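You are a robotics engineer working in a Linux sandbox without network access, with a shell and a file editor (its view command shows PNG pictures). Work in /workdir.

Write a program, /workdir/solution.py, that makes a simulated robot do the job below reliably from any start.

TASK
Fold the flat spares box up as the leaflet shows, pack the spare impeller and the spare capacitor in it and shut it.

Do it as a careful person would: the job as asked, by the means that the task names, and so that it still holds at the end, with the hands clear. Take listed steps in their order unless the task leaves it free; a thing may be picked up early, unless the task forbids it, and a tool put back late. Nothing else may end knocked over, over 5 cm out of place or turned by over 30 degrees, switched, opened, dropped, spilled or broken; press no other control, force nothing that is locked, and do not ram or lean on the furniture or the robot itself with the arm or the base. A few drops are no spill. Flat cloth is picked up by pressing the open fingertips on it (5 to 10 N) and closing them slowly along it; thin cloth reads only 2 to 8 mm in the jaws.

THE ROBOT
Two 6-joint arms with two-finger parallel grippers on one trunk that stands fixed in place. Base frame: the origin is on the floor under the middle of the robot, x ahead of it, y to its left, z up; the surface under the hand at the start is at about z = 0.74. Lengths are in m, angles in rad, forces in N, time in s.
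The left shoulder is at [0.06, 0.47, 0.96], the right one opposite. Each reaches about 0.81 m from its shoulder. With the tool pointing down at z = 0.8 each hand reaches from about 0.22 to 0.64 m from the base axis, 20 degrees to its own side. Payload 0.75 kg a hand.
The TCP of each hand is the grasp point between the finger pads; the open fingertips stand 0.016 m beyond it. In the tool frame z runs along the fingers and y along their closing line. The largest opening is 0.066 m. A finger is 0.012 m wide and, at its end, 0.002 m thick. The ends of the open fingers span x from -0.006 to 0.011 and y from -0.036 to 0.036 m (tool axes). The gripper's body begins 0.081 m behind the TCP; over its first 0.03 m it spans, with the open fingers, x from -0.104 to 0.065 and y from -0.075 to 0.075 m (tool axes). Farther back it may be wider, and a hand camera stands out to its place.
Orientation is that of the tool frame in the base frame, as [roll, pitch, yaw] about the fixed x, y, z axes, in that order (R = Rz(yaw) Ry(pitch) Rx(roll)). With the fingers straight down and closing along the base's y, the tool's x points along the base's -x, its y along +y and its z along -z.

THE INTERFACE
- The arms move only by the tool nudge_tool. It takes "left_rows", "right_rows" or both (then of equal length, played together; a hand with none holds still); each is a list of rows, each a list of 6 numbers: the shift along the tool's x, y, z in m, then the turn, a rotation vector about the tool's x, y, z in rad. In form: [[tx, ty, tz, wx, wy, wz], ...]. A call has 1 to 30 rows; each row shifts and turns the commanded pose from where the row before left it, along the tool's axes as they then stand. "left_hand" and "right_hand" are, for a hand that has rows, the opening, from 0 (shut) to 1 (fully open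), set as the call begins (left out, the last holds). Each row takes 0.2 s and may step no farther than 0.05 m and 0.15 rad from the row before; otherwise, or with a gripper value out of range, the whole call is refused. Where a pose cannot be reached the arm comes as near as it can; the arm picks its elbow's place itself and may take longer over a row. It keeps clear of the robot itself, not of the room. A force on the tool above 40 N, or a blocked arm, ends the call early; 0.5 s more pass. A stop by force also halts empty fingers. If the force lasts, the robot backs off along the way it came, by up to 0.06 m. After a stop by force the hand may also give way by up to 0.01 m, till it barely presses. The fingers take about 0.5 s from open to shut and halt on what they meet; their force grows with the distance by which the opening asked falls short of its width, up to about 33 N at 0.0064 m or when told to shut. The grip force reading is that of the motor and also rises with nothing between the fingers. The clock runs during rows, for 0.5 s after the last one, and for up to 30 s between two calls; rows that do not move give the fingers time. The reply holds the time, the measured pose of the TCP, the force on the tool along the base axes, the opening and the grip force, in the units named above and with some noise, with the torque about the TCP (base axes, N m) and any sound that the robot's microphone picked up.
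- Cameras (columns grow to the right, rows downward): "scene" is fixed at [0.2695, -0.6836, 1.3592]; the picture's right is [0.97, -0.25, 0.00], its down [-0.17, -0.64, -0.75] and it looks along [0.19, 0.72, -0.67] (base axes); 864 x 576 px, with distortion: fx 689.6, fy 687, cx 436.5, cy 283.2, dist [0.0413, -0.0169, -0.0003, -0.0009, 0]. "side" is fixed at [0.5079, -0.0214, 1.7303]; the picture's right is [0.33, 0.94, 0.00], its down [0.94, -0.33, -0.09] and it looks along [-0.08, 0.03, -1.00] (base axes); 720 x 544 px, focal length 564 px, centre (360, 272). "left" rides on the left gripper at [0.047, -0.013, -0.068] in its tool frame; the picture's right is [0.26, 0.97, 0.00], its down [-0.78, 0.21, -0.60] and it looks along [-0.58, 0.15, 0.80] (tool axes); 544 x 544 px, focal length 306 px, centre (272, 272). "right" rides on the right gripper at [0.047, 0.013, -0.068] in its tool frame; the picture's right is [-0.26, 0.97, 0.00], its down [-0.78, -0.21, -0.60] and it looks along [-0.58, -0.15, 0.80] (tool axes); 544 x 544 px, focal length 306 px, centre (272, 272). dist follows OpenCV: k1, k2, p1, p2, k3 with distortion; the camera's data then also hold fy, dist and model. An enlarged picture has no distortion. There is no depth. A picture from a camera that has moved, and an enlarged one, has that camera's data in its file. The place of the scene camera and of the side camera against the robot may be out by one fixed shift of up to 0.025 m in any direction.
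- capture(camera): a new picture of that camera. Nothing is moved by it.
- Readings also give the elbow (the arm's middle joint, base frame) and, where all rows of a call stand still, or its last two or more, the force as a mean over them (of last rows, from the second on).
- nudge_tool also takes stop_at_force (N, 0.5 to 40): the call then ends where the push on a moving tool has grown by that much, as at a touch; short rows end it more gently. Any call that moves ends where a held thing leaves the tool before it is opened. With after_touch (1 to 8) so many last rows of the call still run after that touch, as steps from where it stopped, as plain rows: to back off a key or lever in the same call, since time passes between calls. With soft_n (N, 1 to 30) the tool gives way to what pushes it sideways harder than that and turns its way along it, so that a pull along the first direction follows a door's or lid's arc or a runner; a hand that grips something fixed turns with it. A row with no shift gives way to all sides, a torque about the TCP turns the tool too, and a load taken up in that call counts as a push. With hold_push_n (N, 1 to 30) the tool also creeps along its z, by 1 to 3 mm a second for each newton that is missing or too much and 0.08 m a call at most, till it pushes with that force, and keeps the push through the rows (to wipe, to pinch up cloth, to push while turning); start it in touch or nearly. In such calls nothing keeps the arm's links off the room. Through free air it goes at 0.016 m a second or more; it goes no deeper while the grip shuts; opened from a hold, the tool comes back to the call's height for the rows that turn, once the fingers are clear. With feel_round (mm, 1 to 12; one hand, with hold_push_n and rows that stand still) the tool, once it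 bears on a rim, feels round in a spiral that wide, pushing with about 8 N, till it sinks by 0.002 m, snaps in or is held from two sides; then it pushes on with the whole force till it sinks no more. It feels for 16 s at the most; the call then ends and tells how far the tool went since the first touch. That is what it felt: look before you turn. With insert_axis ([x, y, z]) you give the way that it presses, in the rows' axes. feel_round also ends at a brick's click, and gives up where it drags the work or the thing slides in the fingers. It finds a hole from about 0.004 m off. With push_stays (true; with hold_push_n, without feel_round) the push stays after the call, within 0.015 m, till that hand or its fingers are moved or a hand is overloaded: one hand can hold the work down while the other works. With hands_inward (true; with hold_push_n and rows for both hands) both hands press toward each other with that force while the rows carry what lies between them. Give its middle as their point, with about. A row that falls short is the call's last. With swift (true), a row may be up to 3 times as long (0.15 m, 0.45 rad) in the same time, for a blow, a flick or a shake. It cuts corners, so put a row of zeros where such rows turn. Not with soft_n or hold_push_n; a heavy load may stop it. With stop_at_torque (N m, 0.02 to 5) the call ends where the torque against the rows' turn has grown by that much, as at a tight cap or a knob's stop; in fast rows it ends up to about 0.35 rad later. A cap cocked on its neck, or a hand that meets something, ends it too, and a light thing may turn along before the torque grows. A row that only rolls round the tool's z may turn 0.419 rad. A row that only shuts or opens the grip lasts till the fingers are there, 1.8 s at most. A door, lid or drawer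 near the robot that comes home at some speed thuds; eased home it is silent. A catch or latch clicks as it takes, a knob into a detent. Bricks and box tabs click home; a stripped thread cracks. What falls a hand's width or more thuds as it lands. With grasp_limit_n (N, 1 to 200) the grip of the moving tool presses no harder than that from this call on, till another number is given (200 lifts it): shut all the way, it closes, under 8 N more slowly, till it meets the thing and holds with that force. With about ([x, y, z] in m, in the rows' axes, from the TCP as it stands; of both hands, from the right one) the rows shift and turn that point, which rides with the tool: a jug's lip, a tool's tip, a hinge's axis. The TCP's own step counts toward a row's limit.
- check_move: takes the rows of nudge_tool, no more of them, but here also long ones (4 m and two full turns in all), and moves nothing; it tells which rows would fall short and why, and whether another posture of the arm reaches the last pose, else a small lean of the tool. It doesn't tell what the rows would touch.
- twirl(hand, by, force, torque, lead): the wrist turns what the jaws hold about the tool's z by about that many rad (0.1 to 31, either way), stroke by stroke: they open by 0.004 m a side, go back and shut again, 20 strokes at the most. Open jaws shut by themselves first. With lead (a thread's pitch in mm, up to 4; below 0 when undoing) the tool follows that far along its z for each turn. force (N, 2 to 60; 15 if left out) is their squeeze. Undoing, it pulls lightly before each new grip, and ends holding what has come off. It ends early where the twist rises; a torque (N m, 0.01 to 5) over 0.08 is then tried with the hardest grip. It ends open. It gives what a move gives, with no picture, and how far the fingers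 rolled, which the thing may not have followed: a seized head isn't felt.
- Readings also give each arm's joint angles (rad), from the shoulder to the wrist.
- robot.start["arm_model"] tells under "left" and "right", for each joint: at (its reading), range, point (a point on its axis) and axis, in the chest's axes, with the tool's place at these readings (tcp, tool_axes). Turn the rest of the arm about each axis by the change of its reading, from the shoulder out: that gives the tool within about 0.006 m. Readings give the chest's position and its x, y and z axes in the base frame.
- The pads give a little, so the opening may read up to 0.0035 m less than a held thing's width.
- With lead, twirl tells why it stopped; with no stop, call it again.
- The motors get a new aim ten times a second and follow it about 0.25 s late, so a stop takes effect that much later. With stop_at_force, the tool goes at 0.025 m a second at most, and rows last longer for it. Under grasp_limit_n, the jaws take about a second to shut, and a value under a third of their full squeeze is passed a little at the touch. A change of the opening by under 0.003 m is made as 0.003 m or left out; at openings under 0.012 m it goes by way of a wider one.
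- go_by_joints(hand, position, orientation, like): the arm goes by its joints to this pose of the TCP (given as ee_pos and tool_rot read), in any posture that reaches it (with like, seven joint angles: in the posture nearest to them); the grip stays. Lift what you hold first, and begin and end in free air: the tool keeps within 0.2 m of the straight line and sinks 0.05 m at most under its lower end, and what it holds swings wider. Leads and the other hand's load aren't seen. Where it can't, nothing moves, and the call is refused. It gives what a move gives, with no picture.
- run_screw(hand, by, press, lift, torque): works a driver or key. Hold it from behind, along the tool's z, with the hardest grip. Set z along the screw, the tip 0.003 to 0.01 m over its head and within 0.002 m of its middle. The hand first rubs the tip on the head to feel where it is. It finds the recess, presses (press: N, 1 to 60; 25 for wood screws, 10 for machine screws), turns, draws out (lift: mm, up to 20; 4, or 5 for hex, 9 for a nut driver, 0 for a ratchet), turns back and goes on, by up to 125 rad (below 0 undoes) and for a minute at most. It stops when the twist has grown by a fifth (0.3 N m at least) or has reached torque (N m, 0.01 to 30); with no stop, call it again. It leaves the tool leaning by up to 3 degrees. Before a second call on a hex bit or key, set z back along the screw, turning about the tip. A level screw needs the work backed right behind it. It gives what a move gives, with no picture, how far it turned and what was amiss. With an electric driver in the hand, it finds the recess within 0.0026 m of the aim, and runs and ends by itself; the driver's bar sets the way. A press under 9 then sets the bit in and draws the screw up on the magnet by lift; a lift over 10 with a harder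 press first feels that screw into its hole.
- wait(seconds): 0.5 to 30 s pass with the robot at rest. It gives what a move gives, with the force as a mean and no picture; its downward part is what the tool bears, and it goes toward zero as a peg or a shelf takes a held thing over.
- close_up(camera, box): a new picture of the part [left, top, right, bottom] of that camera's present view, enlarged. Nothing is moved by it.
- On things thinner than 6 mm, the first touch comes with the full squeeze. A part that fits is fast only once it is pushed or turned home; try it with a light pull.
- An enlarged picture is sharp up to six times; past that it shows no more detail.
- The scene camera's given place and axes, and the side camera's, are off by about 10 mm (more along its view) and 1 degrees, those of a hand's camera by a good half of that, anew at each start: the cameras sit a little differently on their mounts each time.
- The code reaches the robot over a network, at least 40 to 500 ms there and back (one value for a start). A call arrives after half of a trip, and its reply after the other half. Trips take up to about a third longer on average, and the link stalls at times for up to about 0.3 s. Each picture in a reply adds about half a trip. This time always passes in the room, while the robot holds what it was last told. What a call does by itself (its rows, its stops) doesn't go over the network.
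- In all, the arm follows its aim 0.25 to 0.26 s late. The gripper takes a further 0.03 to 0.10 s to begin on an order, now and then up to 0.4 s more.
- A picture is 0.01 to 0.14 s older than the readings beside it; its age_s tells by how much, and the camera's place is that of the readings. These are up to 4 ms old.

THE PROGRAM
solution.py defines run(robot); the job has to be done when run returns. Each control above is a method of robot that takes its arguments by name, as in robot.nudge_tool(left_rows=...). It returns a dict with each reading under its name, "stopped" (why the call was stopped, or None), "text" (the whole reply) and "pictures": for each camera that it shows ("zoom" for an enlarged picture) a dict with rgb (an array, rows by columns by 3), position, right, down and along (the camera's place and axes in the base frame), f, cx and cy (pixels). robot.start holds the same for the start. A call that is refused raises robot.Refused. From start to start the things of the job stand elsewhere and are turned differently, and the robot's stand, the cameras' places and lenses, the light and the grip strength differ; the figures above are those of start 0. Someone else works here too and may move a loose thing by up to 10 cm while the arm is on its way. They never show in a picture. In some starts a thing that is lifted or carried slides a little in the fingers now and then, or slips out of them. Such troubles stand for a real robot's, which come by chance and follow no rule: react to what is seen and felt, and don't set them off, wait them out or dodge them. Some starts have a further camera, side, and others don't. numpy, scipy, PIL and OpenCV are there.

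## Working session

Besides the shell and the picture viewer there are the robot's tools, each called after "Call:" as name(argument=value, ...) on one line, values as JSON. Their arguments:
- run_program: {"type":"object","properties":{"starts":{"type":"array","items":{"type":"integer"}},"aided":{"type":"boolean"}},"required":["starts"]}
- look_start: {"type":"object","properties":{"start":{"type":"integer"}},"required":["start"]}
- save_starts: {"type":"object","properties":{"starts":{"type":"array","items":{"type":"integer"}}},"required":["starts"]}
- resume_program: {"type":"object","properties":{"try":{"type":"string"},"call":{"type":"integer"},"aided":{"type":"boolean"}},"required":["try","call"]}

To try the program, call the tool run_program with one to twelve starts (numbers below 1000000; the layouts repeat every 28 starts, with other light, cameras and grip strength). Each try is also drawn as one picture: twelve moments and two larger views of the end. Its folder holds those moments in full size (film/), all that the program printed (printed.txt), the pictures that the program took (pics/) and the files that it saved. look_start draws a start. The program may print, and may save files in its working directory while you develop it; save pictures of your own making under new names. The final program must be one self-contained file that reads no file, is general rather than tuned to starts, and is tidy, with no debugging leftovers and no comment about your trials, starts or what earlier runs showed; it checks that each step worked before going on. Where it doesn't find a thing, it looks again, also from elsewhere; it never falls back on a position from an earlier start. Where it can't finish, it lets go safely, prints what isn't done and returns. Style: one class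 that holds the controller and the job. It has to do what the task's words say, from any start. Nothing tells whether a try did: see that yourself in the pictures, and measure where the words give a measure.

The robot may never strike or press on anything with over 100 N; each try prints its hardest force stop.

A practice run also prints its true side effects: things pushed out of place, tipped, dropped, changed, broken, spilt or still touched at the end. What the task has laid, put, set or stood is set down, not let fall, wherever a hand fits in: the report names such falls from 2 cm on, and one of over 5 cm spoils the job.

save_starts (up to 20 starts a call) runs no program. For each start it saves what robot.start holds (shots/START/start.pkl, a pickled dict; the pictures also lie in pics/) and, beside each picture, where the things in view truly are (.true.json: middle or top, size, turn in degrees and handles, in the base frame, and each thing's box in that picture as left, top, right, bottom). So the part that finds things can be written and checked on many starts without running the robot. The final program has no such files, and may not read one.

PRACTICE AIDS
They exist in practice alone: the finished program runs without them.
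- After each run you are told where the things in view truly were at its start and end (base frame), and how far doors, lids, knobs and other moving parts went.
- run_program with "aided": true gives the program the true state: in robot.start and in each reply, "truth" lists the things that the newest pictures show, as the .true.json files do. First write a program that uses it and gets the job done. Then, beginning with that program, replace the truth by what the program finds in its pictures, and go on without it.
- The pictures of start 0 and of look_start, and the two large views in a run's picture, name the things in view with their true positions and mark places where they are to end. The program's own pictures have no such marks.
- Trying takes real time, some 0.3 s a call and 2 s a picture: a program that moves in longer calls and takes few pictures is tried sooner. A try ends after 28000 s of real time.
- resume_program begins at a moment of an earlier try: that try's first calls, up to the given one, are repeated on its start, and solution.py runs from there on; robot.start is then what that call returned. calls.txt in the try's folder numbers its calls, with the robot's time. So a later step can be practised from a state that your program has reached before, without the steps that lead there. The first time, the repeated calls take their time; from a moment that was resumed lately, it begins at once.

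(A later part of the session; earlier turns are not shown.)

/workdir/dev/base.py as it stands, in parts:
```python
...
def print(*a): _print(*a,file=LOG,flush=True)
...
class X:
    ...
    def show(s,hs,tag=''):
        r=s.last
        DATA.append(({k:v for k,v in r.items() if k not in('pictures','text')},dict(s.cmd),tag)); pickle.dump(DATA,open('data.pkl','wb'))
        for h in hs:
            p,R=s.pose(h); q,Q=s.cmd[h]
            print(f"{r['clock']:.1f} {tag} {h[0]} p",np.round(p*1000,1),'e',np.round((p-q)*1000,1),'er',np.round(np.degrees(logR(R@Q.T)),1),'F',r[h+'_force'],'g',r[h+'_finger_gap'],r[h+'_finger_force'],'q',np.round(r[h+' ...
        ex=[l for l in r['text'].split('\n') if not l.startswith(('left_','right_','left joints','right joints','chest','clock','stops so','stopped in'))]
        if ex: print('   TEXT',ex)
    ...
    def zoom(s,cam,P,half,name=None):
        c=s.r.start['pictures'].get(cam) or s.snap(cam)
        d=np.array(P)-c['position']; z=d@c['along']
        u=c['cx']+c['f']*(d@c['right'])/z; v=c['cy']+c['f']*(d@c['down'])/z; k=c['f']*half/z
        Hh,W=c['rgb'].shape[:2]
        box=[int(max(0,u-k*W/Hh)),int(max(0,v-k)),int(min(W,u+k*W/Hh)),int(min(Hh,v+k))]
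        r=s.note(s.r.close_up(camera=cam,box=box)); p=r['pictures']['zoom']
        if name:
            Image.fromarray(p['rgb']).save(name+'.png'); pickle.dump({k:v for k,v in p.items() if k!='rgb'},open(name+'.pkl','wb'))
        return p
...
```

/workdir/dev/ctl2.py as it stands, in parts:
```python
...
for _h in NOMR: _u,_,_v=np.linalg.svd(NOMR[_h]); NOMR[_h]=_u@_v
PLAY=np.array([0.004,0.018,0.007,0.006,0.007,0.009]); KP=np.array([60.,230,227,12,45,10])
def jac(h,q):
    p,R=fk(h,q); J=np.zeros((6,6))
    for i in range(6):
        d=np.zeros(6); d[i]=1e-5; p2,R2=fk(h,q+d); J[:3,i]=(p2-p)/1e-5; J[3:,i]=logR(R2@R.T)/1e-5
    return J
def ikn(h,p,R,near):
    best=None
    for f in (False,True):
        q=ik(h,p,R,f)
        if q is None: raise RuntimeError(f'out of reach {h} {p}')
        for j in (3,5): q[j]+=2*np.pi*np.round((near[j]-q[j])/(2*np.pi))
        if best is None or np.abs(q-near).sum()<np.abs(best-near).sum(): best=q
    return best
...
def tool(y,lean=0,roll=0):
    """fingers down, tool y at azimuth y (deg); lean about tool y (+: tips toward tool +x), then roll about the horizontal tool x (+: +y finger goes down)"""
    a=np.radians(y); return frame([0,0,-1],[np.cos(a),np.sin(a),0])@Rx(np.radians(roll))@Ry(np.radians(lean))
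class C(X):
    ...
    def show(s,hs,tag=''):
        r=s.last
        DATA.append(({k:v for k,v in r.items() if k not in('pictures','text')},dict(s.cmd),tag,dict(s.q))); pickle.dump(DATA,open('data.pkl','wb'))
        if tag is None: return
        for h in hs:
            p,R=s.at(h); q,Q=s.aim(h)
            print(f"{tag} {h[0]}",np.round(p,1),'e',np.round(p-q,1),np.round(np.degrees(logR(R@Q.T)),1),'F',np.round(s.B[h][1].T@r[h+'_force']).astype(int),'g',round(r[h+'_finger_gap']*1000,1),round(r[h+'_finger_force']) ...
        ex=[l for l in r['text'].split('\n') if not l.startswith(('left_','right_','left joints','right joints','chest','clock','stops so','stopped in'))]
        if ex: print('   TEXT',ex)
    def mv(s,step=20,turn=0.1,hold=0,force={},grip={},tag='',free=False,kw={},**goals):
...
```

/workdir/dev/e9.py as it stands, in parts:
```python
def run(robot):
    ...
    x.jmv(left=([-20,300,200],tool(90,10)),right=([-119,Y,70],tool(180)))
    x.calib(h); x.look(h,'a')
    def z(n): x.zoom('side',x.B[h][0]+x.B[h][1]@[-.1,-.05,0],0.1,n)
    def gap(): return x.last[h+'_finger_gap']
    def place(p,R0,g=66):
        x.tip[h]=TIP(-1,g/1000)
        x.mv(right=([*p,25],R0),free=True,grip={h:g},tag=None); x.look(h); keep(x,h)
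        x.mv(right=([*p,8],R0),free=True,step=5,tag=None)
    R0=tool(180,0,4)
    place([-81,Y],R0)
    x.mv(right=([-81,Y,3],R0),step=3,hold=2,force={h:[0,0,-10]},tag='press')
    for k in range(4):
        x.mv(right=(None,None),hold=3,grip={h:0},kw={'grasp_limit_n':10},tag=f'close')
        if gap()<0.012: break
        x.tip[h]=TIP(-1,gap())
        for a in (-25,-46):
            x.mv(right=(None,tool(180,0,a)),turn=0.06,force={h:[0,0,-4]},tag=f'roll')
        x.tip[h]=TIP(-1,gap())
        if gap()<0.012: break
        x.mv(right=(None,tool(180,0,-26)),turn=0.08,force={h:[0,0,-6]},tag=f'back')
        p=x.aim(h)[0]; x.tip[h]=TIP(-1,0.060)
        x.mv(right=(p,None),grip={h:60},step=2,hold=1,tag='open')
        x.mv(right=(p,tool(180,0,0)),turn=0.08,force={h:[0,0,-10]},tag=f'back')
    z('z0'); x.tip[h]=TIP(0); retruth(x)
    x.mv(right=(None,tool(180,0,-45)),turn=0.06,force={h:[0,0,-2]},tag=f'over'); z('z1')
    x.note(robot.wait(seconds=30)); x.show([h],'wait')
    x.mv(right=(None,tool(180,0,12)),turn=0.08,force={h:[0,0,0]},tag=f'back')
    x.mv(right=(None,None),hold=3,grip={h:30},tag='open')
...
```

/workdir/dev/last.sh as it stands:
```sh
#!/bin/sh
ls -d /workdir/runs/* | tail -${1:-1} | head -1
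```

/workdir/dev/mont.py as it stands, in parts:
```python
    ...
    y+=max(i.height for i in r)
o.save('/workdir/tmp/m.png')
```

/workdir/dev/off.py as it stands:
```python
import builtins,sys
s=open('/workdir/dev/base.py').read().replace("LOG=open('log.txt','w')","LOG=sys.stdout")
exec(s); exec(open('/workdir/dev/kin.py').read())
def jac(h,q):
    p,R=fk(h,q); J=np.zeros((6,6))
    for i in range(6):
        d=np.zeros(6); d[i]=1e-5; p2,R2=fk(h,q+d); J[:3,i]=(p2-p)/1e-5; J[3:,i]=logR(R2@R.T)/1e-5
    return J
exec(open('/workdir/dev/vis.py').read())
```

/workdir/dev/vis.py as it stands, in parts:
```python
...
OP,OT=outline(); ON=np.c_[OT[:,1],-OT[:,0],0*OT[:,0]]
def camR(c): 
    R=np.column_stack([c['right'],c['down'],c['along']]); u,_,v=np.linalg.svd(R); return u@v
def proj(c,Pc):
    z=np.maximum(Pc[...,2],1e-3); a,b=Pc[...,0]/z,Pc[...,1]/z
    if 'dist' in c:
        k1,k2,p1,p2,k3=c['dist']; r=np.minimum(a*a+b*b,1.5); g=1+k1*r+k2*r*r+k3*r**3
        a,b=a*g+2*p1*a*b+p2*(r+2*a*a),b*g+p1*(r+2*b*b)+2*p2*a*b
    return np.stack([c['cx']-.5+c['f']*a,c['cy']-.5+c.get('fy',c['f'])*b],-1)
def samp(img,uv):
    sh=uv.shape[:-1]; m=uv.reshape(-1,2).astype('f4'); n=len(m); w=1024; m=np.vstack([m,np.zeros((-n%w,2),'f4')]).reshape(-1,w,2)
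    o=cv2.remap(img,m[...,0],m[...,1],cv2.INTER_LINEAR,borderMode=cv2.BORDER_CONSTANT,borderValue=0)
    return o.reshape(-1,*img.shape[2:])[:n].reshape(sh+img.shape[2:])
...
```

```bash
cd /workdir; d=$(dev/last.sh); cat $d/log.txt | cut -c1-200; tail -3 $d/calls.txt | cut -c1-600; python3 - <<E
import pickle,numpy as np
D=pickle.load(open('$d/data.pkl','rb'))
for r,cmd,tag,q in D[2:]:
    a=[t['now'] for t in r.get('truth',[]) if t['name'].endswith('left side')]
    print(round(r['clock'],1),r['right_finger_gap'],r['right_finger_force'],r['right_force'],a,np.round(r['right_joint angles'],2))
E
```

```text
j l [-19.1 298.6 195. ] e [ 0.9 -1.4 -5. ] [-0.   0.  -0.1] F [-9  1  0] g 66.0 0 | {} [387. -17. 741.] -14.0 0
j r [-118.   -45.7   62.4] e [ 1.  -5.7 -7.6] [-1.2  0.2  0.4] F [-2 -7  2] g 66.0 0 | {} [387. -17. 741.] -14.0 0
mount right [ 0.0054 -0.0074 -0.0029 -0.0049  0.0028 -0.0061] 0.06514390061195748
look right {'n': 182, 'share': np.float64(0.92), 'rms': 0.3} tip [-119.6  -43.    61.9] moved [-1.7  2.7 -0.5] [ 0.3 -1.9  2.7]
look right {'n': 180, 'share': np.float64(0.89), 'rms': 0.36} tip [-83.2 -39.6  22.3] moved [-1.4 -0.8  0.7] [-0.1  0.2  0. ]
look right {'n': 178, 'share': np.float64(0.88), 'rms': 0.35} tip [-83.1 -39.7  20.6] moved [-2.8  0.  -0.3] [-0.  -0.1 -0.1]
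look right {'n': 176, 'share': np.float64(0.88), 'rms': 0.35} tip [-78.9 -40.4  21.2] moved [ 2.  -0.2  0.2] [-0.  -0.1  0.3]
look right {'n': 176, 'share': np.float64(0.88), 'rms': 0.37} tip [-78.6 -40.6  19.7] moved [ 2.7 -0.5 -0.1] [-0.   0.1 -0. ]
look right {'n': 178, 'share': np.float64(0.88), 'rms': 0.36} tip [-78.7 -38.7  21.8] moved [2.8 0.5 0.1] [ 0.  -0.1 -0.2]
39 61.7 s capture
40 63.1 s nudge_tool
41 64.3 s nudge_tool
9.1 0.066 0.1 [-2.5, -4.6, 3.6] [0.0] [ 1.15  0.75  0.    1.47 -0.05  0.93 -0.09]
10.3 0.0656 0.2 [0.1, -4.1, 24.2] [0.0] [ 1.15  0.75  0.    1.47 -0.04  0.92 -0.1 ]
16.5 0.0541 2.7 [-4.6, -8.5, 26.1] [0.0] [ 1.16  0.75  0.    1.47 -0.04  0.93 -0.1 ]
18.1 0.0345 0.0 [-3.1, -1.7, 17.1] [0.3] [ 1.07  0.77  0.    1.42  0.16  1.   -0.33]
19.1 0.0381 0.1 [-8.1, -6.2, 8.4] [0.3] [ 1.06  0.78  0.    1.41  0.18  1.01 -0.34]
20.2 0.0385 0.0 [2.6, 5.5, -5.0] [0.3] [ 1.04  0.74  0.    1.41  0.17  1.04 -0.32]
21.2 0.0656 0.1 [4.9, 10.1, -3.6] [0.3] [ 1.14  0.72  0.    1.47 -0.04  0.95 -0.11]
22.6 0.0656 0.1 [1.6, 2.0, 2.8] [0.3] [ 1.14  0.74  0.    1.47 -0.05  0.93 -0.13]
23.9 0.0649 0.1 [1.2, -3.7, 25.6] [0.3] [ 1.14  0.75  0.    1.47 -0.05  0.93 -0.12]
30.1 0.0524 6.3 [-2.3, -0.8, 26.3] [0.3] [ 1.15  0.75  0.    1.47 -0.04  0.93 -0.12]
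31.6 0.0519 4.7 [-8.9, -7.1, 23.8] [11.2] [ 1.07  0.77  0.    1.42  0.16  1.   -0.31]
32.6 0.0554 0.0 [-3.6, -1.1, 7.3] [0.1] [ 1.07  0.77  0.    1.42  0.18  1.01 -0.31]
33.7 0.0559 0.1 [0.2, 1.3, -4.7] [0.1] [ 1.06  0.74  0.    1.42  0.17  1.04 -0.31]
34.7 0.066 0.0 [5.2, 11.2, -4.0] [0.1] [ 1.14  0.72  0.    1.46 -0.04  0.96 -0.11]
36.1 0.066 0.0 [0.8, 2.0, 2.5] [0.1] [ 1.15  0.74  0.    1.47 -0.05  0.92 -0.09]
37.3 0.0651 0.0 [3.4, -3.3, 23.6] [0.1] [ 1.14  0.75  0.    1.48 -0.04  0.92 -0.1 ]
43.4 0.0517 8.2 [-1.8, -1.6, 26.9] [0.0] [ 1.15  0.75  0.    1.48 -0.04  0.92 -0.1 ]
45.0 0.0513 6.3 [-10.7, -6.6, 21.4] [11.0] [ 1.08  0.76  0.    1.43  0.17  1.   -0.3 ]
46.0 0.0546 0.1 [-3.9, -3.3, 8.5] [0.1] [ 1.08  0.76  0.    1.43  0.18  1.   -0.31]
47.1 0.0552 0.1 [-0.8, 0.2, -6.2] [0.1] [ 1.06  0.74  0.    1.42  0.18  1.04 -0.31]
48.2 0.066 0.1 [5.7, 11.6, -4.2] [0.1] [ 1.14  0.72  0.    1.46 -0.04  0.96 -0.1 ]
49.6 0.066 0.0 [0.6, 0.2, 2.9] [0.1] [ 1.15  0.74  0.    1.47 -0.05  0.93 -0.1 ]
50.8 0.0653 0.1 [3.7, 1.4, 26.5] [0.1] [ 1.15  0.75  0.    1.47 -0.04  0.93 -0.1 ]
56.9 0.0502 9.1 [-5.4, -5.1, 27.3] [0.1] [ 1.16  0.75  0.    1.47 -0.04  0.92 -0.1 ]
58.6 0.0497 9.8 [-9.5, -5.9, 20.3] [11.1] [ 1.09  0.76  0.    1.43  0.17  1.   -0.3 ]
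59.5 0.053 0.1 [-2.9, 0.2, 8.8] [0.1] [ 1.08  0.76  0.    1.43  0.18  1.   -0.3 ]
60.7 0.0537 0.1 [0.8, 1.0, -5.0] [0.1] [ 1.08  0.73  0.    1.43  0.17  1.03 -0.29]
61.7 0.0658 0.1 [3.6, 7.6, -3.8] [0.1] [ 1.15  0.72  0.    1.46 -0.04  0.96 -0.1 ]
63.1 0.0658 0.1 [1.3, 1.7, 3.3] [0.1] [ 1.16  0.74  0.    1.48 -0.05  0.92 -0.09]
64.3 0.0649 0.0 [2.9, -3.2, 20.9] [0.1] [ 1.16  0.74  0.    1.48 -0.05  0.92 -0.1 ]
```

```bash
cd /workdir/dev; python3 - <<'E'
s=open('ctl2.py').read()
s=s.replace("        if tag is None: return\n        for h in hs:","        for h in (hs if tag is not None else []):")
open('ctl2.py','w').write(s)
s=open('e9.py').read()
s=s.replace("R0=tool(180,0,4)","R0=tool(180,0,2.5)").replace("[0,0,-10]","[0,0,-16]").replace("[0,0,-4]","[0,0,-16]").replace("[0,0,-6]","[0,0,-16]").replace("'grasp_limit_n':10","'grasp_limit_n':8").replace("Y=-50","Y=-60")
open('e9.py','w').write(s)
E
./mk.sh base.py kin.py vis.py fing.py ctl2.py e9.py
```

```text
(no output)
```

Call:
run_program(starts=[5], aided=true)

```text
start 5: the program ran to its end; ended at 91 s after 21 calls; force stops 0; side effects: none; picture: runs/018_start5/film.png
truly, at the start (base frame, m): flat spares box middle [0.387, -0.017, 0.741], turned -14.0 degrees; spare impeller middle [0.534, -0.287, 0.752], turned -124.0 degrees; flat spares box inside top [0.387, -0.015, 0.743], turned -14.0 degrees; spare capacitor middle [0.41, 0.456, 0.752], turned 113.0 degrees; flat spares box inner wall middle [0.349, -0.166, 0.741], turned to 0.0 degrees (shut 90.0, open 0.0); flat spares box wall top middle [0.355, -0.14, 0.741], turned to -0.0 degrees (shut 90.0, open 0.0); flat spares box front wall middle [0.362, -0.114, 0.741], turned to -0.0 degrees (shut 90.0, open 0.0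); flat spares box right front ear middle [0.478, -0.146, 0.741], turned to -0.0 degrees (shut 90.0, open 0.0); flat spares box left front ear middle [0.245, -0.087, 0.741], turned to -0.0 degrees (shut 90.0, open 0.0); flat spares box right side middle [0.503, -0.047, 0.741], turned to 0.0 degrees (shut 90.0, open 0.0); flat spares box left lid wing middle [0.329, 0.202, 0.741], turned to 0.0 degrees (shut 90.0, open 0.0); flat spares box left back ear middle [0.295, 0.109, 0.741], turned to 0.0 degrees (shut 90.0, open 0.0); flat spares box lid middle [0.435, 0.172, 0.741], turned to 0.0 degrees (shut 90.0, open 0.0); flat spares box left side middle [0.27, 0.012, 0.741], turned to 0.0 degrees (shut 90.0, open 0.0); flat spares box back wall middle [0.411, 0.08, 0.741], turned to -0.0 degrees (shut 90.0, open 0.0); flat spares box lid flap middle [0.457, 0.26, 0.741], turned to 0.0 degrees (shut 90.0, open 0.0)
truly, at the end (base frame, m): flat spares box middle [0.373, -0.025, 0.741], turned -14.0 degrees; spare impeller middle [0.534, -0.287, 0.752], turned -124.0 degrees; flat spares box inside top [0.373, -0.024, 0.743], turned -14.0 degrees; spare capacitor middle [0.41, 0.456, 0.752], turned 113.0 degrees; flat spares box left side middle [0.256, 0.005, 0.742], turned to 0.1 degrees (shut 90.0, open 0.0); flat spares box left front ear middle [0.231, -0.095, 0.742], turned to 0.0 degrees (shut 90.0, open 0.0); flat spares box front wall middle [0.348, -0.122, 0.742], turned to 0.1 degrees (shut 90.0, open 0.0); flat spares box wall top middle [0.341, -0.148, 0.742], turned to -0.0 degrees (shut 90.0, open 0.0); flat spares box left back ear middle [0.281, 0.101, 0.742], turned to 0.0 degrees (shut 90.0, open 0.0); flat spares box inner wall middle [0.335, -0.174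, 0.742], turned to -0.0 degrees (shut 90.0, open 0.0); flat spares box lid flap middle [0.443, 0.252, 0.741], turned to -0.0 degrees (shut 90.0, open 0.0); flat spares box back wall middle [0.397, 0.072, 0.741], turned to -0.0 degrees (shut 90.0, open 0.0); flat spares box lid middle [0.421, 0.164, 0.741], turned to 0.0 degrees (shut 90.0, open 0.0); flat spares box left lid wing middle [0.315, 0.194, 0.742], turned to 0.0 degrees (shut 90.0, open 0.0); flat spares box right lid wing middle [0.528, 0.14, 0.742], turned to 0.0 degrees (shut 90.0, open 0.0); flat spares box right side middle [0.489, -0.055, 0.742], turned to 0.0 degrees (shut 90.0, open 0.0)
truly, parts that move: flat spares box inner wall turns from 90 (shut) to 0 (open) degrees: 0 at the start, 0 to 0 on the way, -0 at the end; flat spares box wall top turns from 90 (shut) to 0 (open) degrees: -0 at the start, -0 to -0 on the way, -0 at the end; flat spares box front wall turns from 90 (shut) to 0 (open) degrees: -0 at the start, -0 to 0.1 on the way, 0.1 at the end; flat spares box right front ear turns from 90 (shut) to 0 (open) degrees: -0 at the start, -0 to -0 on the way, 0 at the end; flat spares box left front ear turns from 90 (shut) to 0 (open) degrees: -0 at the start, -0 to -0 on the way, 0 at the end; flat spares box right side turns from 90 (shut) to 0 (open) degrees: 0 at the start, 0 to 0 on the way, 0 at the end; flat spares box left lid wing turns from 90 (shut) to 0 (open) degrees: 0 at the start, 0 to 0 on the way, 0 at the end; flat spares box left back ear turns from 90 (shut) to 0 (open) degrees: 0 at the start, 0 to 0 on the way, 0 at the end
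```

```bash
cd /workdir; d=$(dev/last.sh); cat $d/log.txt | cut -c1-330 | tail -n +6
```

```text
press r [-78.9 -61.3   3.6] e [ 2.1 -1.3  0.6] [-0.1 -0.2 -0.6] F [ 0 -5 23] g 66.0 0 | {} [387. -17. 741.] -14.0 0
close r [-77.7 -61.3   3.6] e [ 3.3 -1.3  0.6] [-0.  -0.2 -0.4] F [ 1 -3 21] g 63.1 9 | {} [387. -16. 741.] -14.0 0
roll r [-70.8 -59.2   2.6] e [11.7  0.8 -0.3] [ 1.  -3.7  3.4] F [-1  0 17] g 38.7 0 | {} [384. -16. 741.] -13.0 0
roll r [-65.9 -69.4 -10.6] e [ 16.6  -9.4 -13.6] [-1.  -5.9  3.2] F [-3 -2 17] g 0.7 0 | {} [374. -26. 741.] -14.0 0
over r [-92.6 -50.4  17.7] e [ 1.3 -2.3 -8. ] [-0.6 -1.5  0.7] F [ 7 11 -7] g 0.0 26 | {} [373. -25. 741.] -14.0 0
wait r [-94.2 -49.9  23.1] e [-0.3 -1.8 -2.5] [-0.4 -1.6  0.8] F [ 2  2 -2] g 0.0 25 | {} [373. -25. 741.] -14.0 0
back r [-96.5 -46.9  24.9] e [-2.6  1.3 -0.8] [0.5 0.5 0.1] F [ 0 11 -4] g 0.0 26 | {} [373. -25. 741.] -14.0 0
open r [-95.9 -46.9  25.2] e [-2.   1.2 -0.4] [0.4 0.  0.5] F [ 2 11 -4] g 29.9 0 | {} [373. -25. 741.] -14.0 0
up r [-108.7  -49.    92.8] e [-2.8 -0.9 -2.9] [-0.3  0.3  0.7] F [ 0 -1 -5] g 29.9 0 | {} [373. -25. 741.] -14.0 0
wait r [-110.4  -45.3  100.9] e [-4.4  2.8  5.3] [0.8 0.2 0.8] F [ 0  4 -2] g 29.9 0 | {} [373. -25. 741.] -14.0 0
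```

```bash
cd /workdir; cat > dev/jd.py <<'E'
exec(open('/workdir/dev/off.py').read()); exec(open('/workdir/dev/fing.py').read()); exec(open('/workdir/dev/ctl2.py').read())
h=sys.argv[2]
D=pickle.load(open(sys.argv[1]+'/data.pkl','rb'))
for r,cmd,tag,q in D:
    qm=np.array(r[h+'_joint angles'])[[0,1,3,4,5,6]]; qc=ikn(h,*cmd[h],qm)
    w=np.r_[r[h+'_force'],r[h+'_torque']]; tau=-jac(h,qm).T@w
    print(f'{str(tag):8s} q',np.round(qm,2),'cmd-q',np.round((qc-qm)*1000),'q-aim',np.round((qm-q[h])*1000),'tau',np.round(tau,2))
E
python3 dev/jd.py runs/018_start5 right; python3 dev/jd.py runs/014_start5 right | head -14
```

```text
j        q [ 1.14  0.58  1.54 -0.    1.03 -0.2 ] cmd-q [  4. -12.   6.   2. -11.  -4.] q-aim [-0. 15.  1. -5.  1. -5.] tau [-0.07  0.35 -0.99 -0.03 -0.88 -0.02]
None     q [ 1.13  0.66  1.57 -0.02  0.92 -0.13] cmd-q [-3. -7.  6. -1. -7. -2.] q-aim [-1.  3. -0. -8. -4. 15.] tau [-0.36  1.65  1.46 -0.17  0.29 -0.04]
None     q [ 1.13  0.7   1.57 -0.02  0.89 -0.14] cmd-q [ -1. -11.  -3.  -3. -11.   3.] q-aim [-3.  6.  3. -0.  3.  1.] tau [-0.05 -0.58 -2.91 -0.1  -1.93 -0.04]
press    q [ 1.13  0.7   1.57 -0.02  0.87 -0.13] cmd-q [ 5. 26. 13. 11. -9. -7.] q-aim [-4. -1.  3. -4. -0.  9.] tau [ 0.78  9.72  3.38  0.8  -0.87 -0.15]
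close    q [ 1.12  0.7   1.57 -0.02  0.87 -0.13] cmd-q [ 7. 26. 15. 12. -9. -3.] q-aim [-6. -1.  1. -5. -0.  5.] tau [ 1.08  9.5   3.92  0.9  -0.49 -0.09]
roll     q [ 0.93  0.78  1.43  0.41  1.13 -0.63] cmd-q [ -5.  30.   5. -11.  11.  11.] q-aim [  6.  -5.  -2. -64. -24. -27.] tau [-0.41  8.44  4.01 -0.81 -0.48  0.13]
roll     q [ 0.8   0.95  1.24  0.61  1.42 -0.77] cmd-q [ -4.  23.   1. -17.   6.  -7.] q-aim [   5.    2.   -1. -111.  -37.  -10.] tau [-0.92  7.2   2.15 -1.54 -1.95  0.05]
over     q [ 0.81  0.95  1.25  0.68  1.43 -0.75] cmd-q [  0. -49.   5.   7.   2.  -1.] q-aim [  6.   9.  -1. -27. -16.   3.] tau [ 2.1  -0.54  2.98  0.03  3.06  0.04]
wait     q [ 0.81  0.94  1.25  0.68  1.43 -0.75] cmd-q [ -4. -35.  -0.   6.  -2.  -1.] q-aim [ 10.  -5.   4. -26. -12.   3.] tau [ 0.48 -0.47  0.41  0.18  0.63  0.07]
back     q [ 1.18  0.65  1.58 -0.22  0.9   0.04] cmd-q [  4. -44.   1. -11.   0.   6.] q-aim [  2.   1.   1.   9. -11.  -4.] tau [-0.67  0.15  3.27 -0.01  2.06 -0.02]
open     q [ 1.19  0.65  1.59 -0.23  0.9   0.04] cmd-q [  2. -44.  -1.  -2.   0.   4.] q-aim [  4.   1.   3.  -0. -11.  -2.] tau [ 0.11 -0.14  2.94  0.21  1.94 -0.05]
up       q [ 1.21  0.52  1.55 -0.2   1.07  0.01] cmd-q [  0. -48. -17.   6.  10.  -7.] q-aim [  5.   5.   5.   4.  -6. -10.] tau [-0.05 -2.35 -1.51 -0.15  0.05  0.02]
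wait     q [ 1.21  0.51  1.54 -0.2   1.08  0.01] cmd-q [ -1. -36.  -6.   4.   5.  -5.] q-aim [  6.  -7.  -6.   6.  -1. -12.] tau [-0.22 -0.71  0.72 -0.    0.85  0.01]
j        q [ 1.14  0.64  1.44  0.    1.08 -0.19] cmd-q [  7. -10.  -1.  -3.  -9.   3.] q-aim [ -3.  13.   8.   0.  -1. -12.] tau [-0.11  0.06 -1.59  0.05 -1.34  0.02]
None     q [ 1.15  0.7   1.47 -0.05  0.97 -0.1 ] cmd-q [ 3. -8.  4. -4. -3.  7.] q-aim [ 3.  5. -4. -6. -4.  8.] tau [ 0.44  1.63  0.99  0.05 -0.01 -0.05]
None     q [ 1.15  0.73  1.47 -0.05  0.95 -0.1 ] cmd-q [-3. -9.  3. -3. -7.  2.] q-aim [ 5.  4. -3. -4.  1.  7.] tau [ 0.07  1.13  0.15 -0.09 -0.44 -0.08]
None     q [ 1.15  0.74  1.47 -0.05  0.93 -0.1 ] cmd-q [-4. -8.  2.  1. -5.  1.] q-aim [ 1.  2. -1. -5. -1.  5.] tau [ 0.56  1.74  1.16  0.12  0.03 -0.05]
press    q [ 1.14  0.75  1.47 -0.04  0.92 -0.11] cmd-q [ 2. 23. 14.  5. -6.  5.] q-aim [-2. -3. -0.  5.  2. -4.] tau [ 1.06 12.38  7.25  0.17  0.48  0.24]
close    q [ 1.15  0.75  1.48 -0.04  0.92 -0.1 ] cmd-q [-7. 23. 10. -4. -6.  2.] q-aim [ 7. -3.  4. 14.  2. -1.] tau [-1.57  9.92  4.38 -0.3  -0.47  0.06]
roll -10 q [ 1.05  0.77  1.42  0.24  1.01 -0.37] cmd-q [-16.  18. -10.  -9.  11. -17.] q-aim [11. -7.  6.  1. -4. -1.] tau [-2.46  5.    0.21 -0.69 -1.6  -0.16]
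roll -20 q [ 0.98  0.81  1.35  0.39  1.13 -0.51] cmd-q [-19.  16.  -1. -15.  -2. -16.] q-aim [ 14.  -5.  -3. -10.   5.  -1.] tau [-3.24  6.08  0.38 -1.23 -2.22 -0.25]
roll -30 q [ 0.92  0.87  1.27  0.52  1.26 -0.62] cmd-q [-21.  17.   6. -21.  -8. -13.] q-aim [ 16.  -6. -11. -20.   7.  -4.] tau [-3.67  7.56  1.02 -1.76 -2.91 -0.1 ]
roll -40 q [ 0.87  0.94  1.19  0.63  1.4  -0.69] cmd-q [-25.  26.  -5. -29.  -1. -13.] q-aim [ 20. -15.  -0. -25.  -4.  -5.] tau [-5.03  7.65  0.93 -2.45 -3.23 -0.09]
roll -48 q [ 0.83  1.02  1.1   0.72  1.52 -0.72] cmd-q [-25.  26.  -1. -35.  -5.  -8.] q-aim [ 20. -14.  -5. -29.  -3.  -9.] tau [-4.29  8.71  0.83 -2.45 -4.07 -0.2 ]
open     q [ 0.82  1.02  1.09  0.75  1.54 -0.71] cmd-q [-19.  15.  -1. -22. -16. -18.] q-aim [ 13. -14. -10.   4.  19.   1.] tau [-3.69  6.6   0.62 -2.15 -3.4  -0.27]
wait     q [ 0.82  1.02  1.09  0.76  1.54 -0.71] cmd-q [-17.  13.  -1. -26. -16. -20.] q-aim [ 11. -12. -10.   8.  19.   3.] tau [-3.06  7.12  1.22 -2.2  -3.2  -0.47]
up       q [ 0.77  0.97  1.03  0.72  1.65 -0.64] cmd-q [ -6. -56.   1.   9.   1.  -0.] q-aim [ -1.  15. -13. -11.   9.   1.] tau [-0.22 -2.28 -0.93  0.6   0.62 -0.  ]Traceback (most recent call last):
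  File "/workdir/dev/jd.py", line 7, in <module>
    print(f'{str(tag):8s} q',np.round(qm,2),'cmd-q',np.round((qc-qm)*1000),'q-aim',np.round((qm-q[h])*1000),'tau',np.round(tau,2))
    ~~~~~^^^^^^^^^^^^^^^^^^^^^^^^^^^^^^^^^^^^^^^^^^^^^^^^^^^^^^^^^^^^^^^^^^^^^^^^^^^^^^^^^^^^^^^^^^^^^^^^^^^^^^^^^^^^^^^^^^^^^^^^^
  File "<string>", line 14, in print
BrokenPipeError: [Errno 32] Broken pipe
Exception ignored on flushing sys.stdout:
BrokenPipeError: [Errno 32] Broken pipe
```

```bash
cd /workdir; cat > tmp/a.py <<'E'
exec(open('/workdir/dev/off.py').read()); exec(open('/workdir/dev/fing.py').read()); exec(open('/workdir/dev/ctl2.py').read())
import glob
A=[]
for d in sorted(glob.glob('runs/01[2-8]*')):
    D=pickle.load(open(d+'/data.pkl','rb')); h='right'; prev=None; way=np.zeros(6)
    for r,cmd,tag,q in D:
        qm=np.array(r[h+'_joint angles'])[[0,1,3,4,5,6]]; qc=ikn(h,*cmd[h],qm); qp=ikn(h,np.array(r[h+'_ee_pos']),Rot.from_euler('xyz',r[h+'_tool_rot']).as_matrix(),qm)
        if r['stopped']: prev=None; continue
        w=np.r_[r[h+'_force'],r[h+'_torque']]; tau=-jac(h,qm).T@w
        if prev is not None and np.abs(qc-prev[1]).max()>1e-4:
            A.append(np.c_[qc-qm,tau,np.clip((qm-prev[0])/0.01,-1,1),qp-qm])
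        prev=qm,qc
A=np.array(A); print(len(A))
for j in range(6):
    M=np.c_[A[:,j,1:3],np.ones(len(A))]; c=np.linalg.lstsq(M,A[:,j,0],rcond=None)[0]
    print(j+1,'KP',round(1/c[0]),'play',round(c[1]*1000,1),'off',round(c[2]*1000,1),'res',round(np.std(M@c-A[:,j,0])*1000,1),'tau sd',round(A[:,j,1].std(),2),'ik-q',np.round([A[:,j,3].mean()*1000,A[:,j,3].std()*1000],1))
E
python3 tmp/a.py
```

```text
136
1 KP 214 play 2.2 off -0.5 res 2.7 tau sd 1.22 ik-q [-0.1  0.7]
2 KP 285 play 14.2 off -17.9 res 11.7 tau sd 4.22 ik-q [-2.2  0.8]
3 KP 405 play 1.6 off -3.0 res 4.9 tau sd 2.29 ik-q [2.1 1.2]
4 KP 70 play 3.8 off 0.5 res 3.7 tau sd 0.52 ik-q [0.4 1. ]
5 KP 534 play 4.4 off -1.7 res 5.2 tau sd 1.57 ik-q [-0.6  1.3]
6 KP 19 play 3.0 off -0.4 res 5.3 tau sd 0.11 ik-q [0.4 1.1]
```

```bash
cd /workdir/dev; sed -i 's/KP=np.array(\[60.,230,227,12,45,10\])/KP=np.array([200.,285,400,70,300,19])/' ctl2.py; sed -i 's/R0=tool(180,0,2.5)/R0=tool(180,0,3.8)/' e9.py; ./mk.sh base.py kin.py vis.py fing.py ctl2.py e9.py
```

```text
(no output)
```

Call:
run_program(starts=[5], aided=true)

```text
start 5: the program ran to its end; ended at 90 s after 21 calls; force stops 0; side effects: none; picture: runs/019_start5/film.png
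truly, at the start (base frame, m): flat spares box middle [0.387, -0.017, 0.741], turned -14.0 degrees; spare impeller middle [0.534, -0.287, 0.752], turned -124.0 degrees; flat spares box inside top [0.387, -0.015, 0.743], turned -14.0 degrees; spare capacitor middle [0.41, 0.456, 0.752], turned 113.0 degrees; flat spares box inner wall middle [0.349, -0.166, 0.741], turned to 0.0 degrees (shut 90.0, open 0.0); flat spares box wall top middle [0.355, -0.14, 0.741], turned to -0.0 degrees (shut 90.0, open 0.0); flat spares box front wall middle [0.362, -0.114, 0.741], turned to -0.0 degrees (shut 90.0, open 0.0); flat spares box right front ear middle [0.478, -0.146, 0.741], turned to -0.0 degrees (shut 90.0, open 0.0); flat spares box left front ear middle [0.245, -0.087, 0.741], turned to -0.0 degrees (shut 90.0, open 0.0); flat spares box right side middle [0.503, -0.047, 0.741], turned to 0.0 degrees (shut 90.0, open 0.0); flat spares box left lid wing middle [0.329, 0.202, 0.741], turned to 0.0 degrees (shut 90.0, open 0.0); flat spares box left back ear middle [0.295, 0.109, 0.741], turned to 0.0 degrees (shut 90.0, open 0.0); flat spares box lid middle [0.435, 0.172, 0.741], turned to 0.0 degrees (shut 90.0, open 0.0); flat spares box left side middle [0.27, 0.012, 0.741], turned to 0.0 degrees (shut 90.0, open 0.0); flat spares box back wall middle [0.411, 0.08, 0.741], turned to -0.0 degrees (shut 90.0, open 0.0); flat spares box lid flap middle [0.457, 0.26, 0.741], turned to 0.0 degrees (shut 90.0, open 0.0)
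truly, at the end (base frame, m): flat spares box middle [0.376, -0.023, 0.742], turned -15.0 degrees; spare impeller middle [0.534, -0.287, 0.752], turned -124.0 degrees; flat spares box inside top [0.376, -0.022, 0.743], turned -15.0 degrees; spare capacitor middle [0.41, 0.456, 0.752], turned 113.0 degrees; flat spares box left side middle [0.259, 0.008, 0.742], turned to 0.1 degrees (shut 90.0, open 0.0); flat spares box left front ear middle [0.233, -0.091, 0.742], turned to 0.1 degrees (shut 90.0, open 0.0); flat spares box front wall middle [0.35, -0.12, 0.742], turned to 0.0 degrees (shut 90.0, open 0.0); flat spares box wall top middle [0.343, -0.146, 0.742], turned to -0.0 degrees (shut 90.0, open 0.0); flat spares box left back ear middle [0.285, 0.104, 0.742], turned to 0.0 degrees (shut 90.0, open 0.0); flat spares box inner wall middle [0.336, -0.172, 0.742], turned to -0.0 degrees (shut 90.0, open 0.0); flat spares box lid flap middle [0.449, 0.253, 0.741], turned to -0.0 degrees (shut 90.0, open 0.0); flat spares box back wall middle [0.401, 0.074, 0.742], turned to -0.0 degrees (shut 90.0, open 0.0); flat spares box lid middle [0.426, 0.166, 0.741], turned to 0.0 degrees (shut 90.0, open 0.0); flat spares box left lid wing middle [0.32, 0.197, 0.742], turned to 0.0 degrees (shut 90.0, open 0.0); flat spares box right lid wing middle [0.533, 0.14, 0.741], turned to -0.0 degrees (shut 90.0, open 0.0); flat spares box right side middle [0.492, -0.054, 0.742], turned to -0.0 degrees (shut 90.0, open 0.0)
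truly, parts that move: flat spares box inner wall turns from 90 (shut) to 0 (open) degrees: 0 at the start, 0 to 0 on the way, -0 at the end; flat spares box wall top turns from 90 (shut) to 0 (open) degrees: -0 at the start, -0 to -0 on the way, -0 at the end; flat spares box front wall turns from 90 (shut) to 0 (open) degrees: -0 at the start, -0 to 0.1 on the way, 0 at the end; flat spares box right front ear turns from 90 (shut) to 0 (open) degrees: -0 at the start, -0 to -0 on the way, 0 at the end; flat spares box left front ear turns from 90 (shut) to 0 (open) degrees: -0 at the start, -0 to 0.1 on the way, 0.1 at the end; flat spares box right side turns from 90 (shut) to 0 (open) degrees: 0 at the start, 0 to 0 on the way, -0 at the end; flat spares box left lid wing turns from 90 (shut) to 0 (open) degrees: 0 at the start, 0 to 0 on the way, 0 at the end; flat spares box left back ear turns from 90 (shut) to 0 (open) degrees: 0 at the start, 0 to 0 on the way, 0 at the end
```

```bash
cd /workdir; d=$(dev/last.sh); cat $d/log.txt | cut -c1-330 | tail -n +6
```

```text
press r [-81.7 -61.6   4.7] e [-0.7 -1.6  1.7] [-0.4  0.2  0.7] F [ 0 -2 28] g 65.8 0 | {} [387. -17. 741.] -14.0 0
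close r [-88.3 -61.8   3.5] e [-7.3 -1.8  0.5] [-0.4  0.5  1.1] F [-5 -8 25] g 51.7 5 | {} [385. -17. 742.] -14.0 0
roll r [-85.7 -60.3  -0.6] e [ 2.4 -0.3 -3.1] [ 0.5 -0.   0.4] F [-1 -2 11] g 15.4 0 | {} [383. -19. 742.] -15.0 0
roll r [-89.  -65.5  -9.4] e [ -0.9  -5.5 -11.9] [-0.7 -0.2  0.6] F [-6 -8  7] g 0.0 0 | {} [376. -23. 742.] -15.0 0
over r [-94.2 -54.4  15.7] e [ 1.8 -1.2 -5.4] [-0.4 -0.4 -0.2] F [ 7 11 -6] g 0.0 0 | {} [376. -23. 742.] -15.0 0
wait r [-95.2 -53.1  20.8] e [ 0.7  0.1 -0.3] [ 0.  -0.6 -0.3] F [ 2  2 -2] g 0.0 0 | {} [376. -23. 742.] -15.0 0
back r [-96.4 -52.8  19. ] e [-0.4  0.4 -2.2] [0.4 0.3 0.1] F [ 0  9 -2] g 0.0 1 | {} [376. -23. 742.] -15.0 0
open r [-96.1 -52.9  19.2] e [-0.1  0.3 -1.9] [0.4 0.1 0. ] F [ 2  7 -3] g 29.9 0 | {} [376. -23. 742.] -15.0 0
up r [-109.1  -54.8   87.7] e [-1.2 -1.6 -3.4] [-0.2  0.5  0.6] F [ 0 -1 -5] g 29.9 0 | {} [376. -23. 742.] -15.0 0
wait r [-110.7  -50.6   96.1] e [-2.8  2.6  4.9] [0.8 0.5 0.6] F [ 0  2 -2] g 29.9 0 | {} [376. -23. 742.] -15.0 0
```

```bash
cd /workdir/dev; python3 - <<'E'
s=open('e9.py').read()
a=s.index("    R0=tool(180,0,3.8)"); b=s.index("    for k in range(4)")
s=s[:a]+'''    R0=tool(180,0,6)
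    place([-94,Y],R0,58)
    x.mv(right=([-94,Y,5.5],R0),step=3,force={h:[0,0,-2]},tag='land')
    x.mv(right=([-81,Y,5.5],R0),step=3,tag='slide')
    x.mv(right=([-81,Y,3],tool(180,0,3.2)),step=1,hold=1,force={h:[0,0,-15]},tag='press')
'''+s[b:]
s=s.replace("'grasp_limit_n':8","'grasp_limit_n':9.5").replace("        for a in (-25,-46):\n            x.mv(right=(None,tool(180,0,a)),turn=0.06,","        for a in (-2,-25,-46):\n            x.mv(right=(None,tool(180,0,a)),turn=0.012 if a>-5 else 0.05,").replace("-16]","-15]")
open('e9.py','w').write(s)
E
./mk.sh base.py kin.py vis.py fing.py ctl2.py e9.py
```

```text
(no output)
```

Call:
run_program(starts=[5], aided=true)

```text
start 5: the program crashed; ended at 9 s after 8 calls; force stops 0; side effects: none; picture: runs/020_start5/film.png
truly, at the start (base frame, m): flat spares box middle [0.387, -0.017, 0.741], turned -14.0 degrees; spare impeller middle [0.534, -0.287, 0.752], turned -124.0 degrees; flat spares box inside top [0.387, -0.015, 0.743], turned -14.0 degrees; spare capacitor middle [0.41, 0.456, 0.752], turned 113.0 degrees; flat spares box inner wall middle [0.349, -0.166, 0.741], turned to 0.0 degrees (shut 90.0, open 0.0); flat spares box wall top middle [0.355, -0.14, 0.741], turned to -0.0 degrees (shut 90.0, open 0.0); flat spares box front wall middle [0.362, -0.114, 0.741], turned to -0.0 degrees (shut 90.0, open 0.0); flat spares box right front ear middle [0.478, -0.146, 0.741], turned to -0.0 degrees (shut 90.0, open 0.0); flat spares box left front ear middle [0.245, -0.087, 0.741], turned to -0.0 degrees (shut 90.0, open 0.0); flat spares box right side middle [0.503, -0.047, 0.741], turned to 0.0 degrees (shut 90.0, open 0.0); flat spares box left lid wing middle [0.329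, 0.202, 0.741], turned to 0.0 degrees (shut 90.0, open 0.0); flat spares box left back ear middle [0.295, 0.109, 0.741], turned to 0.0 degrees (shut 90.0, open 0.0); flat spares box lid middle [0.435, 0.172, 0.741], turned to 0.0 degrees (shut 90.0, open 0.0); flat spares box left side middle [0.27, 0.012, 0.741], turned to 0.0 degrees (shut 90.0, open 0.0); flat spares box back wall middle [0.411, 0.08, 0.741], turned to -0.0 degrees (shut 90.0, open 0.0); flat spares box lid flap middle [0.457, 0.26, 0.741], turned to 0.0 degrees (shut 90.0, open 0.0)
truly, at the end (base frame, m): flat spares box middle [0.387, -0.017, 0.741], turned -14.0 degrees; spare impeller middle [0.534, -0.287, 0.752], turned -124.0 degrees; flat spares box inside top [0.387, -0.015, 0.743], turned -14.0 degrees; spare capacitor middle [0.41, 0.456, 0.752], turned 113.0 degrees; flat spares box left front ear middle [0.245, -0.087, 0.741], turned to -0.0 degrees (shut 90.0, open 0.0); flat spares box left side middle [0.27, 0.012, 0.741], turned to 0.0 degrees (shut 90.0, open 0.0); flat spares box front wall middle [0.362, -0.114, 0.741], turned to -0.0 degrees (shut 90.0, open 0.0); flat spares box wall top middle [0.355, -0.14, 0.741], turned to -0.0 degrees (shut 90.0, open 0.0); flat spares box inner wall middle [0.349, -0.166, 0.741], turned to 0.0 degrees (shut 90.0, open 0.0); flat spares box left back ear middle [0.295, 0.109, 0.741], turned to 0.0 degrees (shut 90.0, open 0.0); flat spares box back wall middle [0.411, 0.08, 0.741], turned to -0.0 degrees (shut 90.0, open 0.0); flat spares box lid flap middle [0.457, 0.26, 0.741], turned to 0.0 degrees (shut 90.0, open 0.0); flat spares box lid middle [0.435, 0.172, 0.741], turned to 0.0 degrees (shut 90.0, open 0.0); flat spares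 box left lid wing middle [0.329, 0.202, 0.741], turned to 0.0 degrees (shut 90.0, open 0.0); flat spares box right front ear middle [0.478, -0.146, 0.741], turned to -0.0 degrees (shut 90.0, open 0.0); flat spares box right side middle [0.503, -0.047, 0.741], turned to 0.0 degrees (shut 90.0, open 0.0)
truly, parts that move: flat spares box inner wall turns from 90 (shut) to 0 (open) degrees: 0 at the start, 0 to 0 on the way, 0 at the end; flat spares box wall top turns from 90 (shut) to 0 (open) degrees: -0 at the start, -0 to -0 on the way, -0 at the end; flat spares box front wall turns from 90 (shut) to 0 (open) degrees: -0 at the start, -0 to -0 on the way, -0 at the end; flat spares box right front ear turns from 90 (shut) to 0 (open) degrees: -0 at the start, -0 to -0 on the way, -0 at the end; flat spares box left front ear turns from 90 (shut) to 0 (open) degrees: -0 at the start, -0 to -0 on the way, -0 at the end; flat spares box right side turns from 90 (shut) to 0 (open) degrees: 0 at the start, 0 to 0 on the way, 0 at the end; flat spares box left lid wing turns from 90 (shut) to 0 (open) degrees: 0 at the start, 0 to 0 on the way, 0 at the end; flat spares box left back ear turns from 90 (shut) to 0 (open) degrees: 0 at the start, 0 to 0 on the way, 0 at the end
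short
```

```bash
cd /workdir; d=$(dev/last.sh); cat $d/log.txt | cut -c1-330 | tail -n +6
```

```text
   TEXT ["right hand out of reach, approached as far as the arm can: row 3 (row 3: the arm would meet the robot's body; short by 0.004 m and 0.0 rad)"]
```

```bash
cd /workdir; cat > tmp/a.py <<'E'
import json,glob,numpy as np,cv2
from PIL import Image
exec(open('/workdir/dev/off.py').read())
tiles=[]
for n in range(20):
    T={}
    for f in glob.glob(f'shots/{n}/pics/*.true.json'):
        j=json.load(open(f)); j=j if isinstance(j,list) else j.get('things',j.get('truth'))
        for t in j: T[t['name']]=t
    b=T['flat spares box']; g=lambda k:np.round(T[k]['centre'][:2],2) if k in T else None
    print(n,np.round(b['centre'][:2],3),b['yaw'],'imp',g('spare impeller'),'cap',g('spare capacitor'),'leaf',g('box leaflet'),T.get('box leaflet',{}).get('yaw'))
    s=pickle.load(open(f'shots/{n}/start.pkl','rb')); c=s['pictures']['side']
    X,Y=np.meshgrid(np.arange(0.9,0.1,-0.004),np.arange(0.62,-0.62,-0.004),indexing='ij'); P=np.stack([X,Y,X*0+.74],-1)
    im=samp(c['rgb'],proj(c,(P-c['position'])@camR(c))).copy()
    q=OP[:,:2]*(1 if abs(b['yaw'])<90 else -1)+[0.41,-0.04*(1 if abs(b['yaw'])<90 else -1)]
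    for x,y in q: im[int((0.9-x)/.004),int((0.62-y)/.004)]=(255,0,0)
    cv2.putText(im,str(n),(4,16),0,.6,(255,255,0),2); tiles.append(im)
Image.fromarray(np.vstack([np.hstack(tiles[i:i+5]) for i in range(0,20,5)])).save('tmp/m.png')
E
python3 tmp/a.py
```

```text
0 [ 0.456 -0.031] 10.0 imp [ 0.52 -0.32] cap [0.49 0.33] leaf None None
1 [ 0.464 -0.022] -12.0 imp [ 0.41 -0.3 ] cap [0.38 0.31] leaf None None
2 [ 0.444 -0.095] 13.0 imp [ 0.57 -0.44] cap [0.42 0.3 ] leaf [ 0.74 -0.12] -101.0
3 [ 0.381 -0.003] 12.0 imp [ 0.45 -0.3 ] cap [0.55 0.25] leaf None None
4 [0.402 0.002] 33.0 imp [ 0.65 -0.21] cap [0.52 0.29] leaf None None
5 [ 0.387 -0.017] -14.0 imp [ 0.53 -0.29] cap [0.41 0.46] leaf None None
6 [ 0.483 -0.005] -170.0 imp [ 0.42 -0.42] cap [0.52 0.26] leaf None None
7 [ 0.376 -0.051] 12.0 imp [ 0.49 -0.36] cap [0.45 0.33] leaf None None
8 [ 0.382 -0.096] -17.0 imp [ 0.52 -0.4 ] cap [0.37 0.27] leaf None None
9 [0.43  0.058] -11.0 imp [ 0.46 -0.27] cap [0.65 0.34] leaf None None
10 [ 0.435 -0.127] 16.0 imp [ 0.49 -0.41] cap [0.38 0.25] leaf None None
11 [0.429 0.008] 33.0 imp [ 0.51 -0.3 ] cap [0.52 0.34] leaf None None
12 [0.423 0.078] 3.0 imp [ 0.4 -0.3] cap [0.66 0.34] leaf None None
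13 [ 0.474 -0.15 ] 3.0 imp [ 0.52 -0.43] cap [0.54 0.26] leaf None None
14 [ 0.406 -0.073] -20.0 imp [ 0.56 -0.32] cap [0.51 0.36] leaf None None
15 [ 0.385 -0.11 ] 168.0 imp [ 0.49 -0.49] cap [0.59 0.24] leaf None None
16 [0.416 0.01 ] 3.0 imp [ 0.38 -0.29] cap [0.62 0.24] leaf None None
17 [0.374 0.154] 151.0 imp [ 0.4  -0.28] cap [0.56 0.3 ] leaf None None
18 [ 0.453 -0.005] 5.0 imp [ 0.45 -0.37] cap [0.42 0.37] leaf None None
19 [0.459 0.047] 161.0 imp [ 0.53 -0.33] cap [0.33 0.22] leaf None None
```

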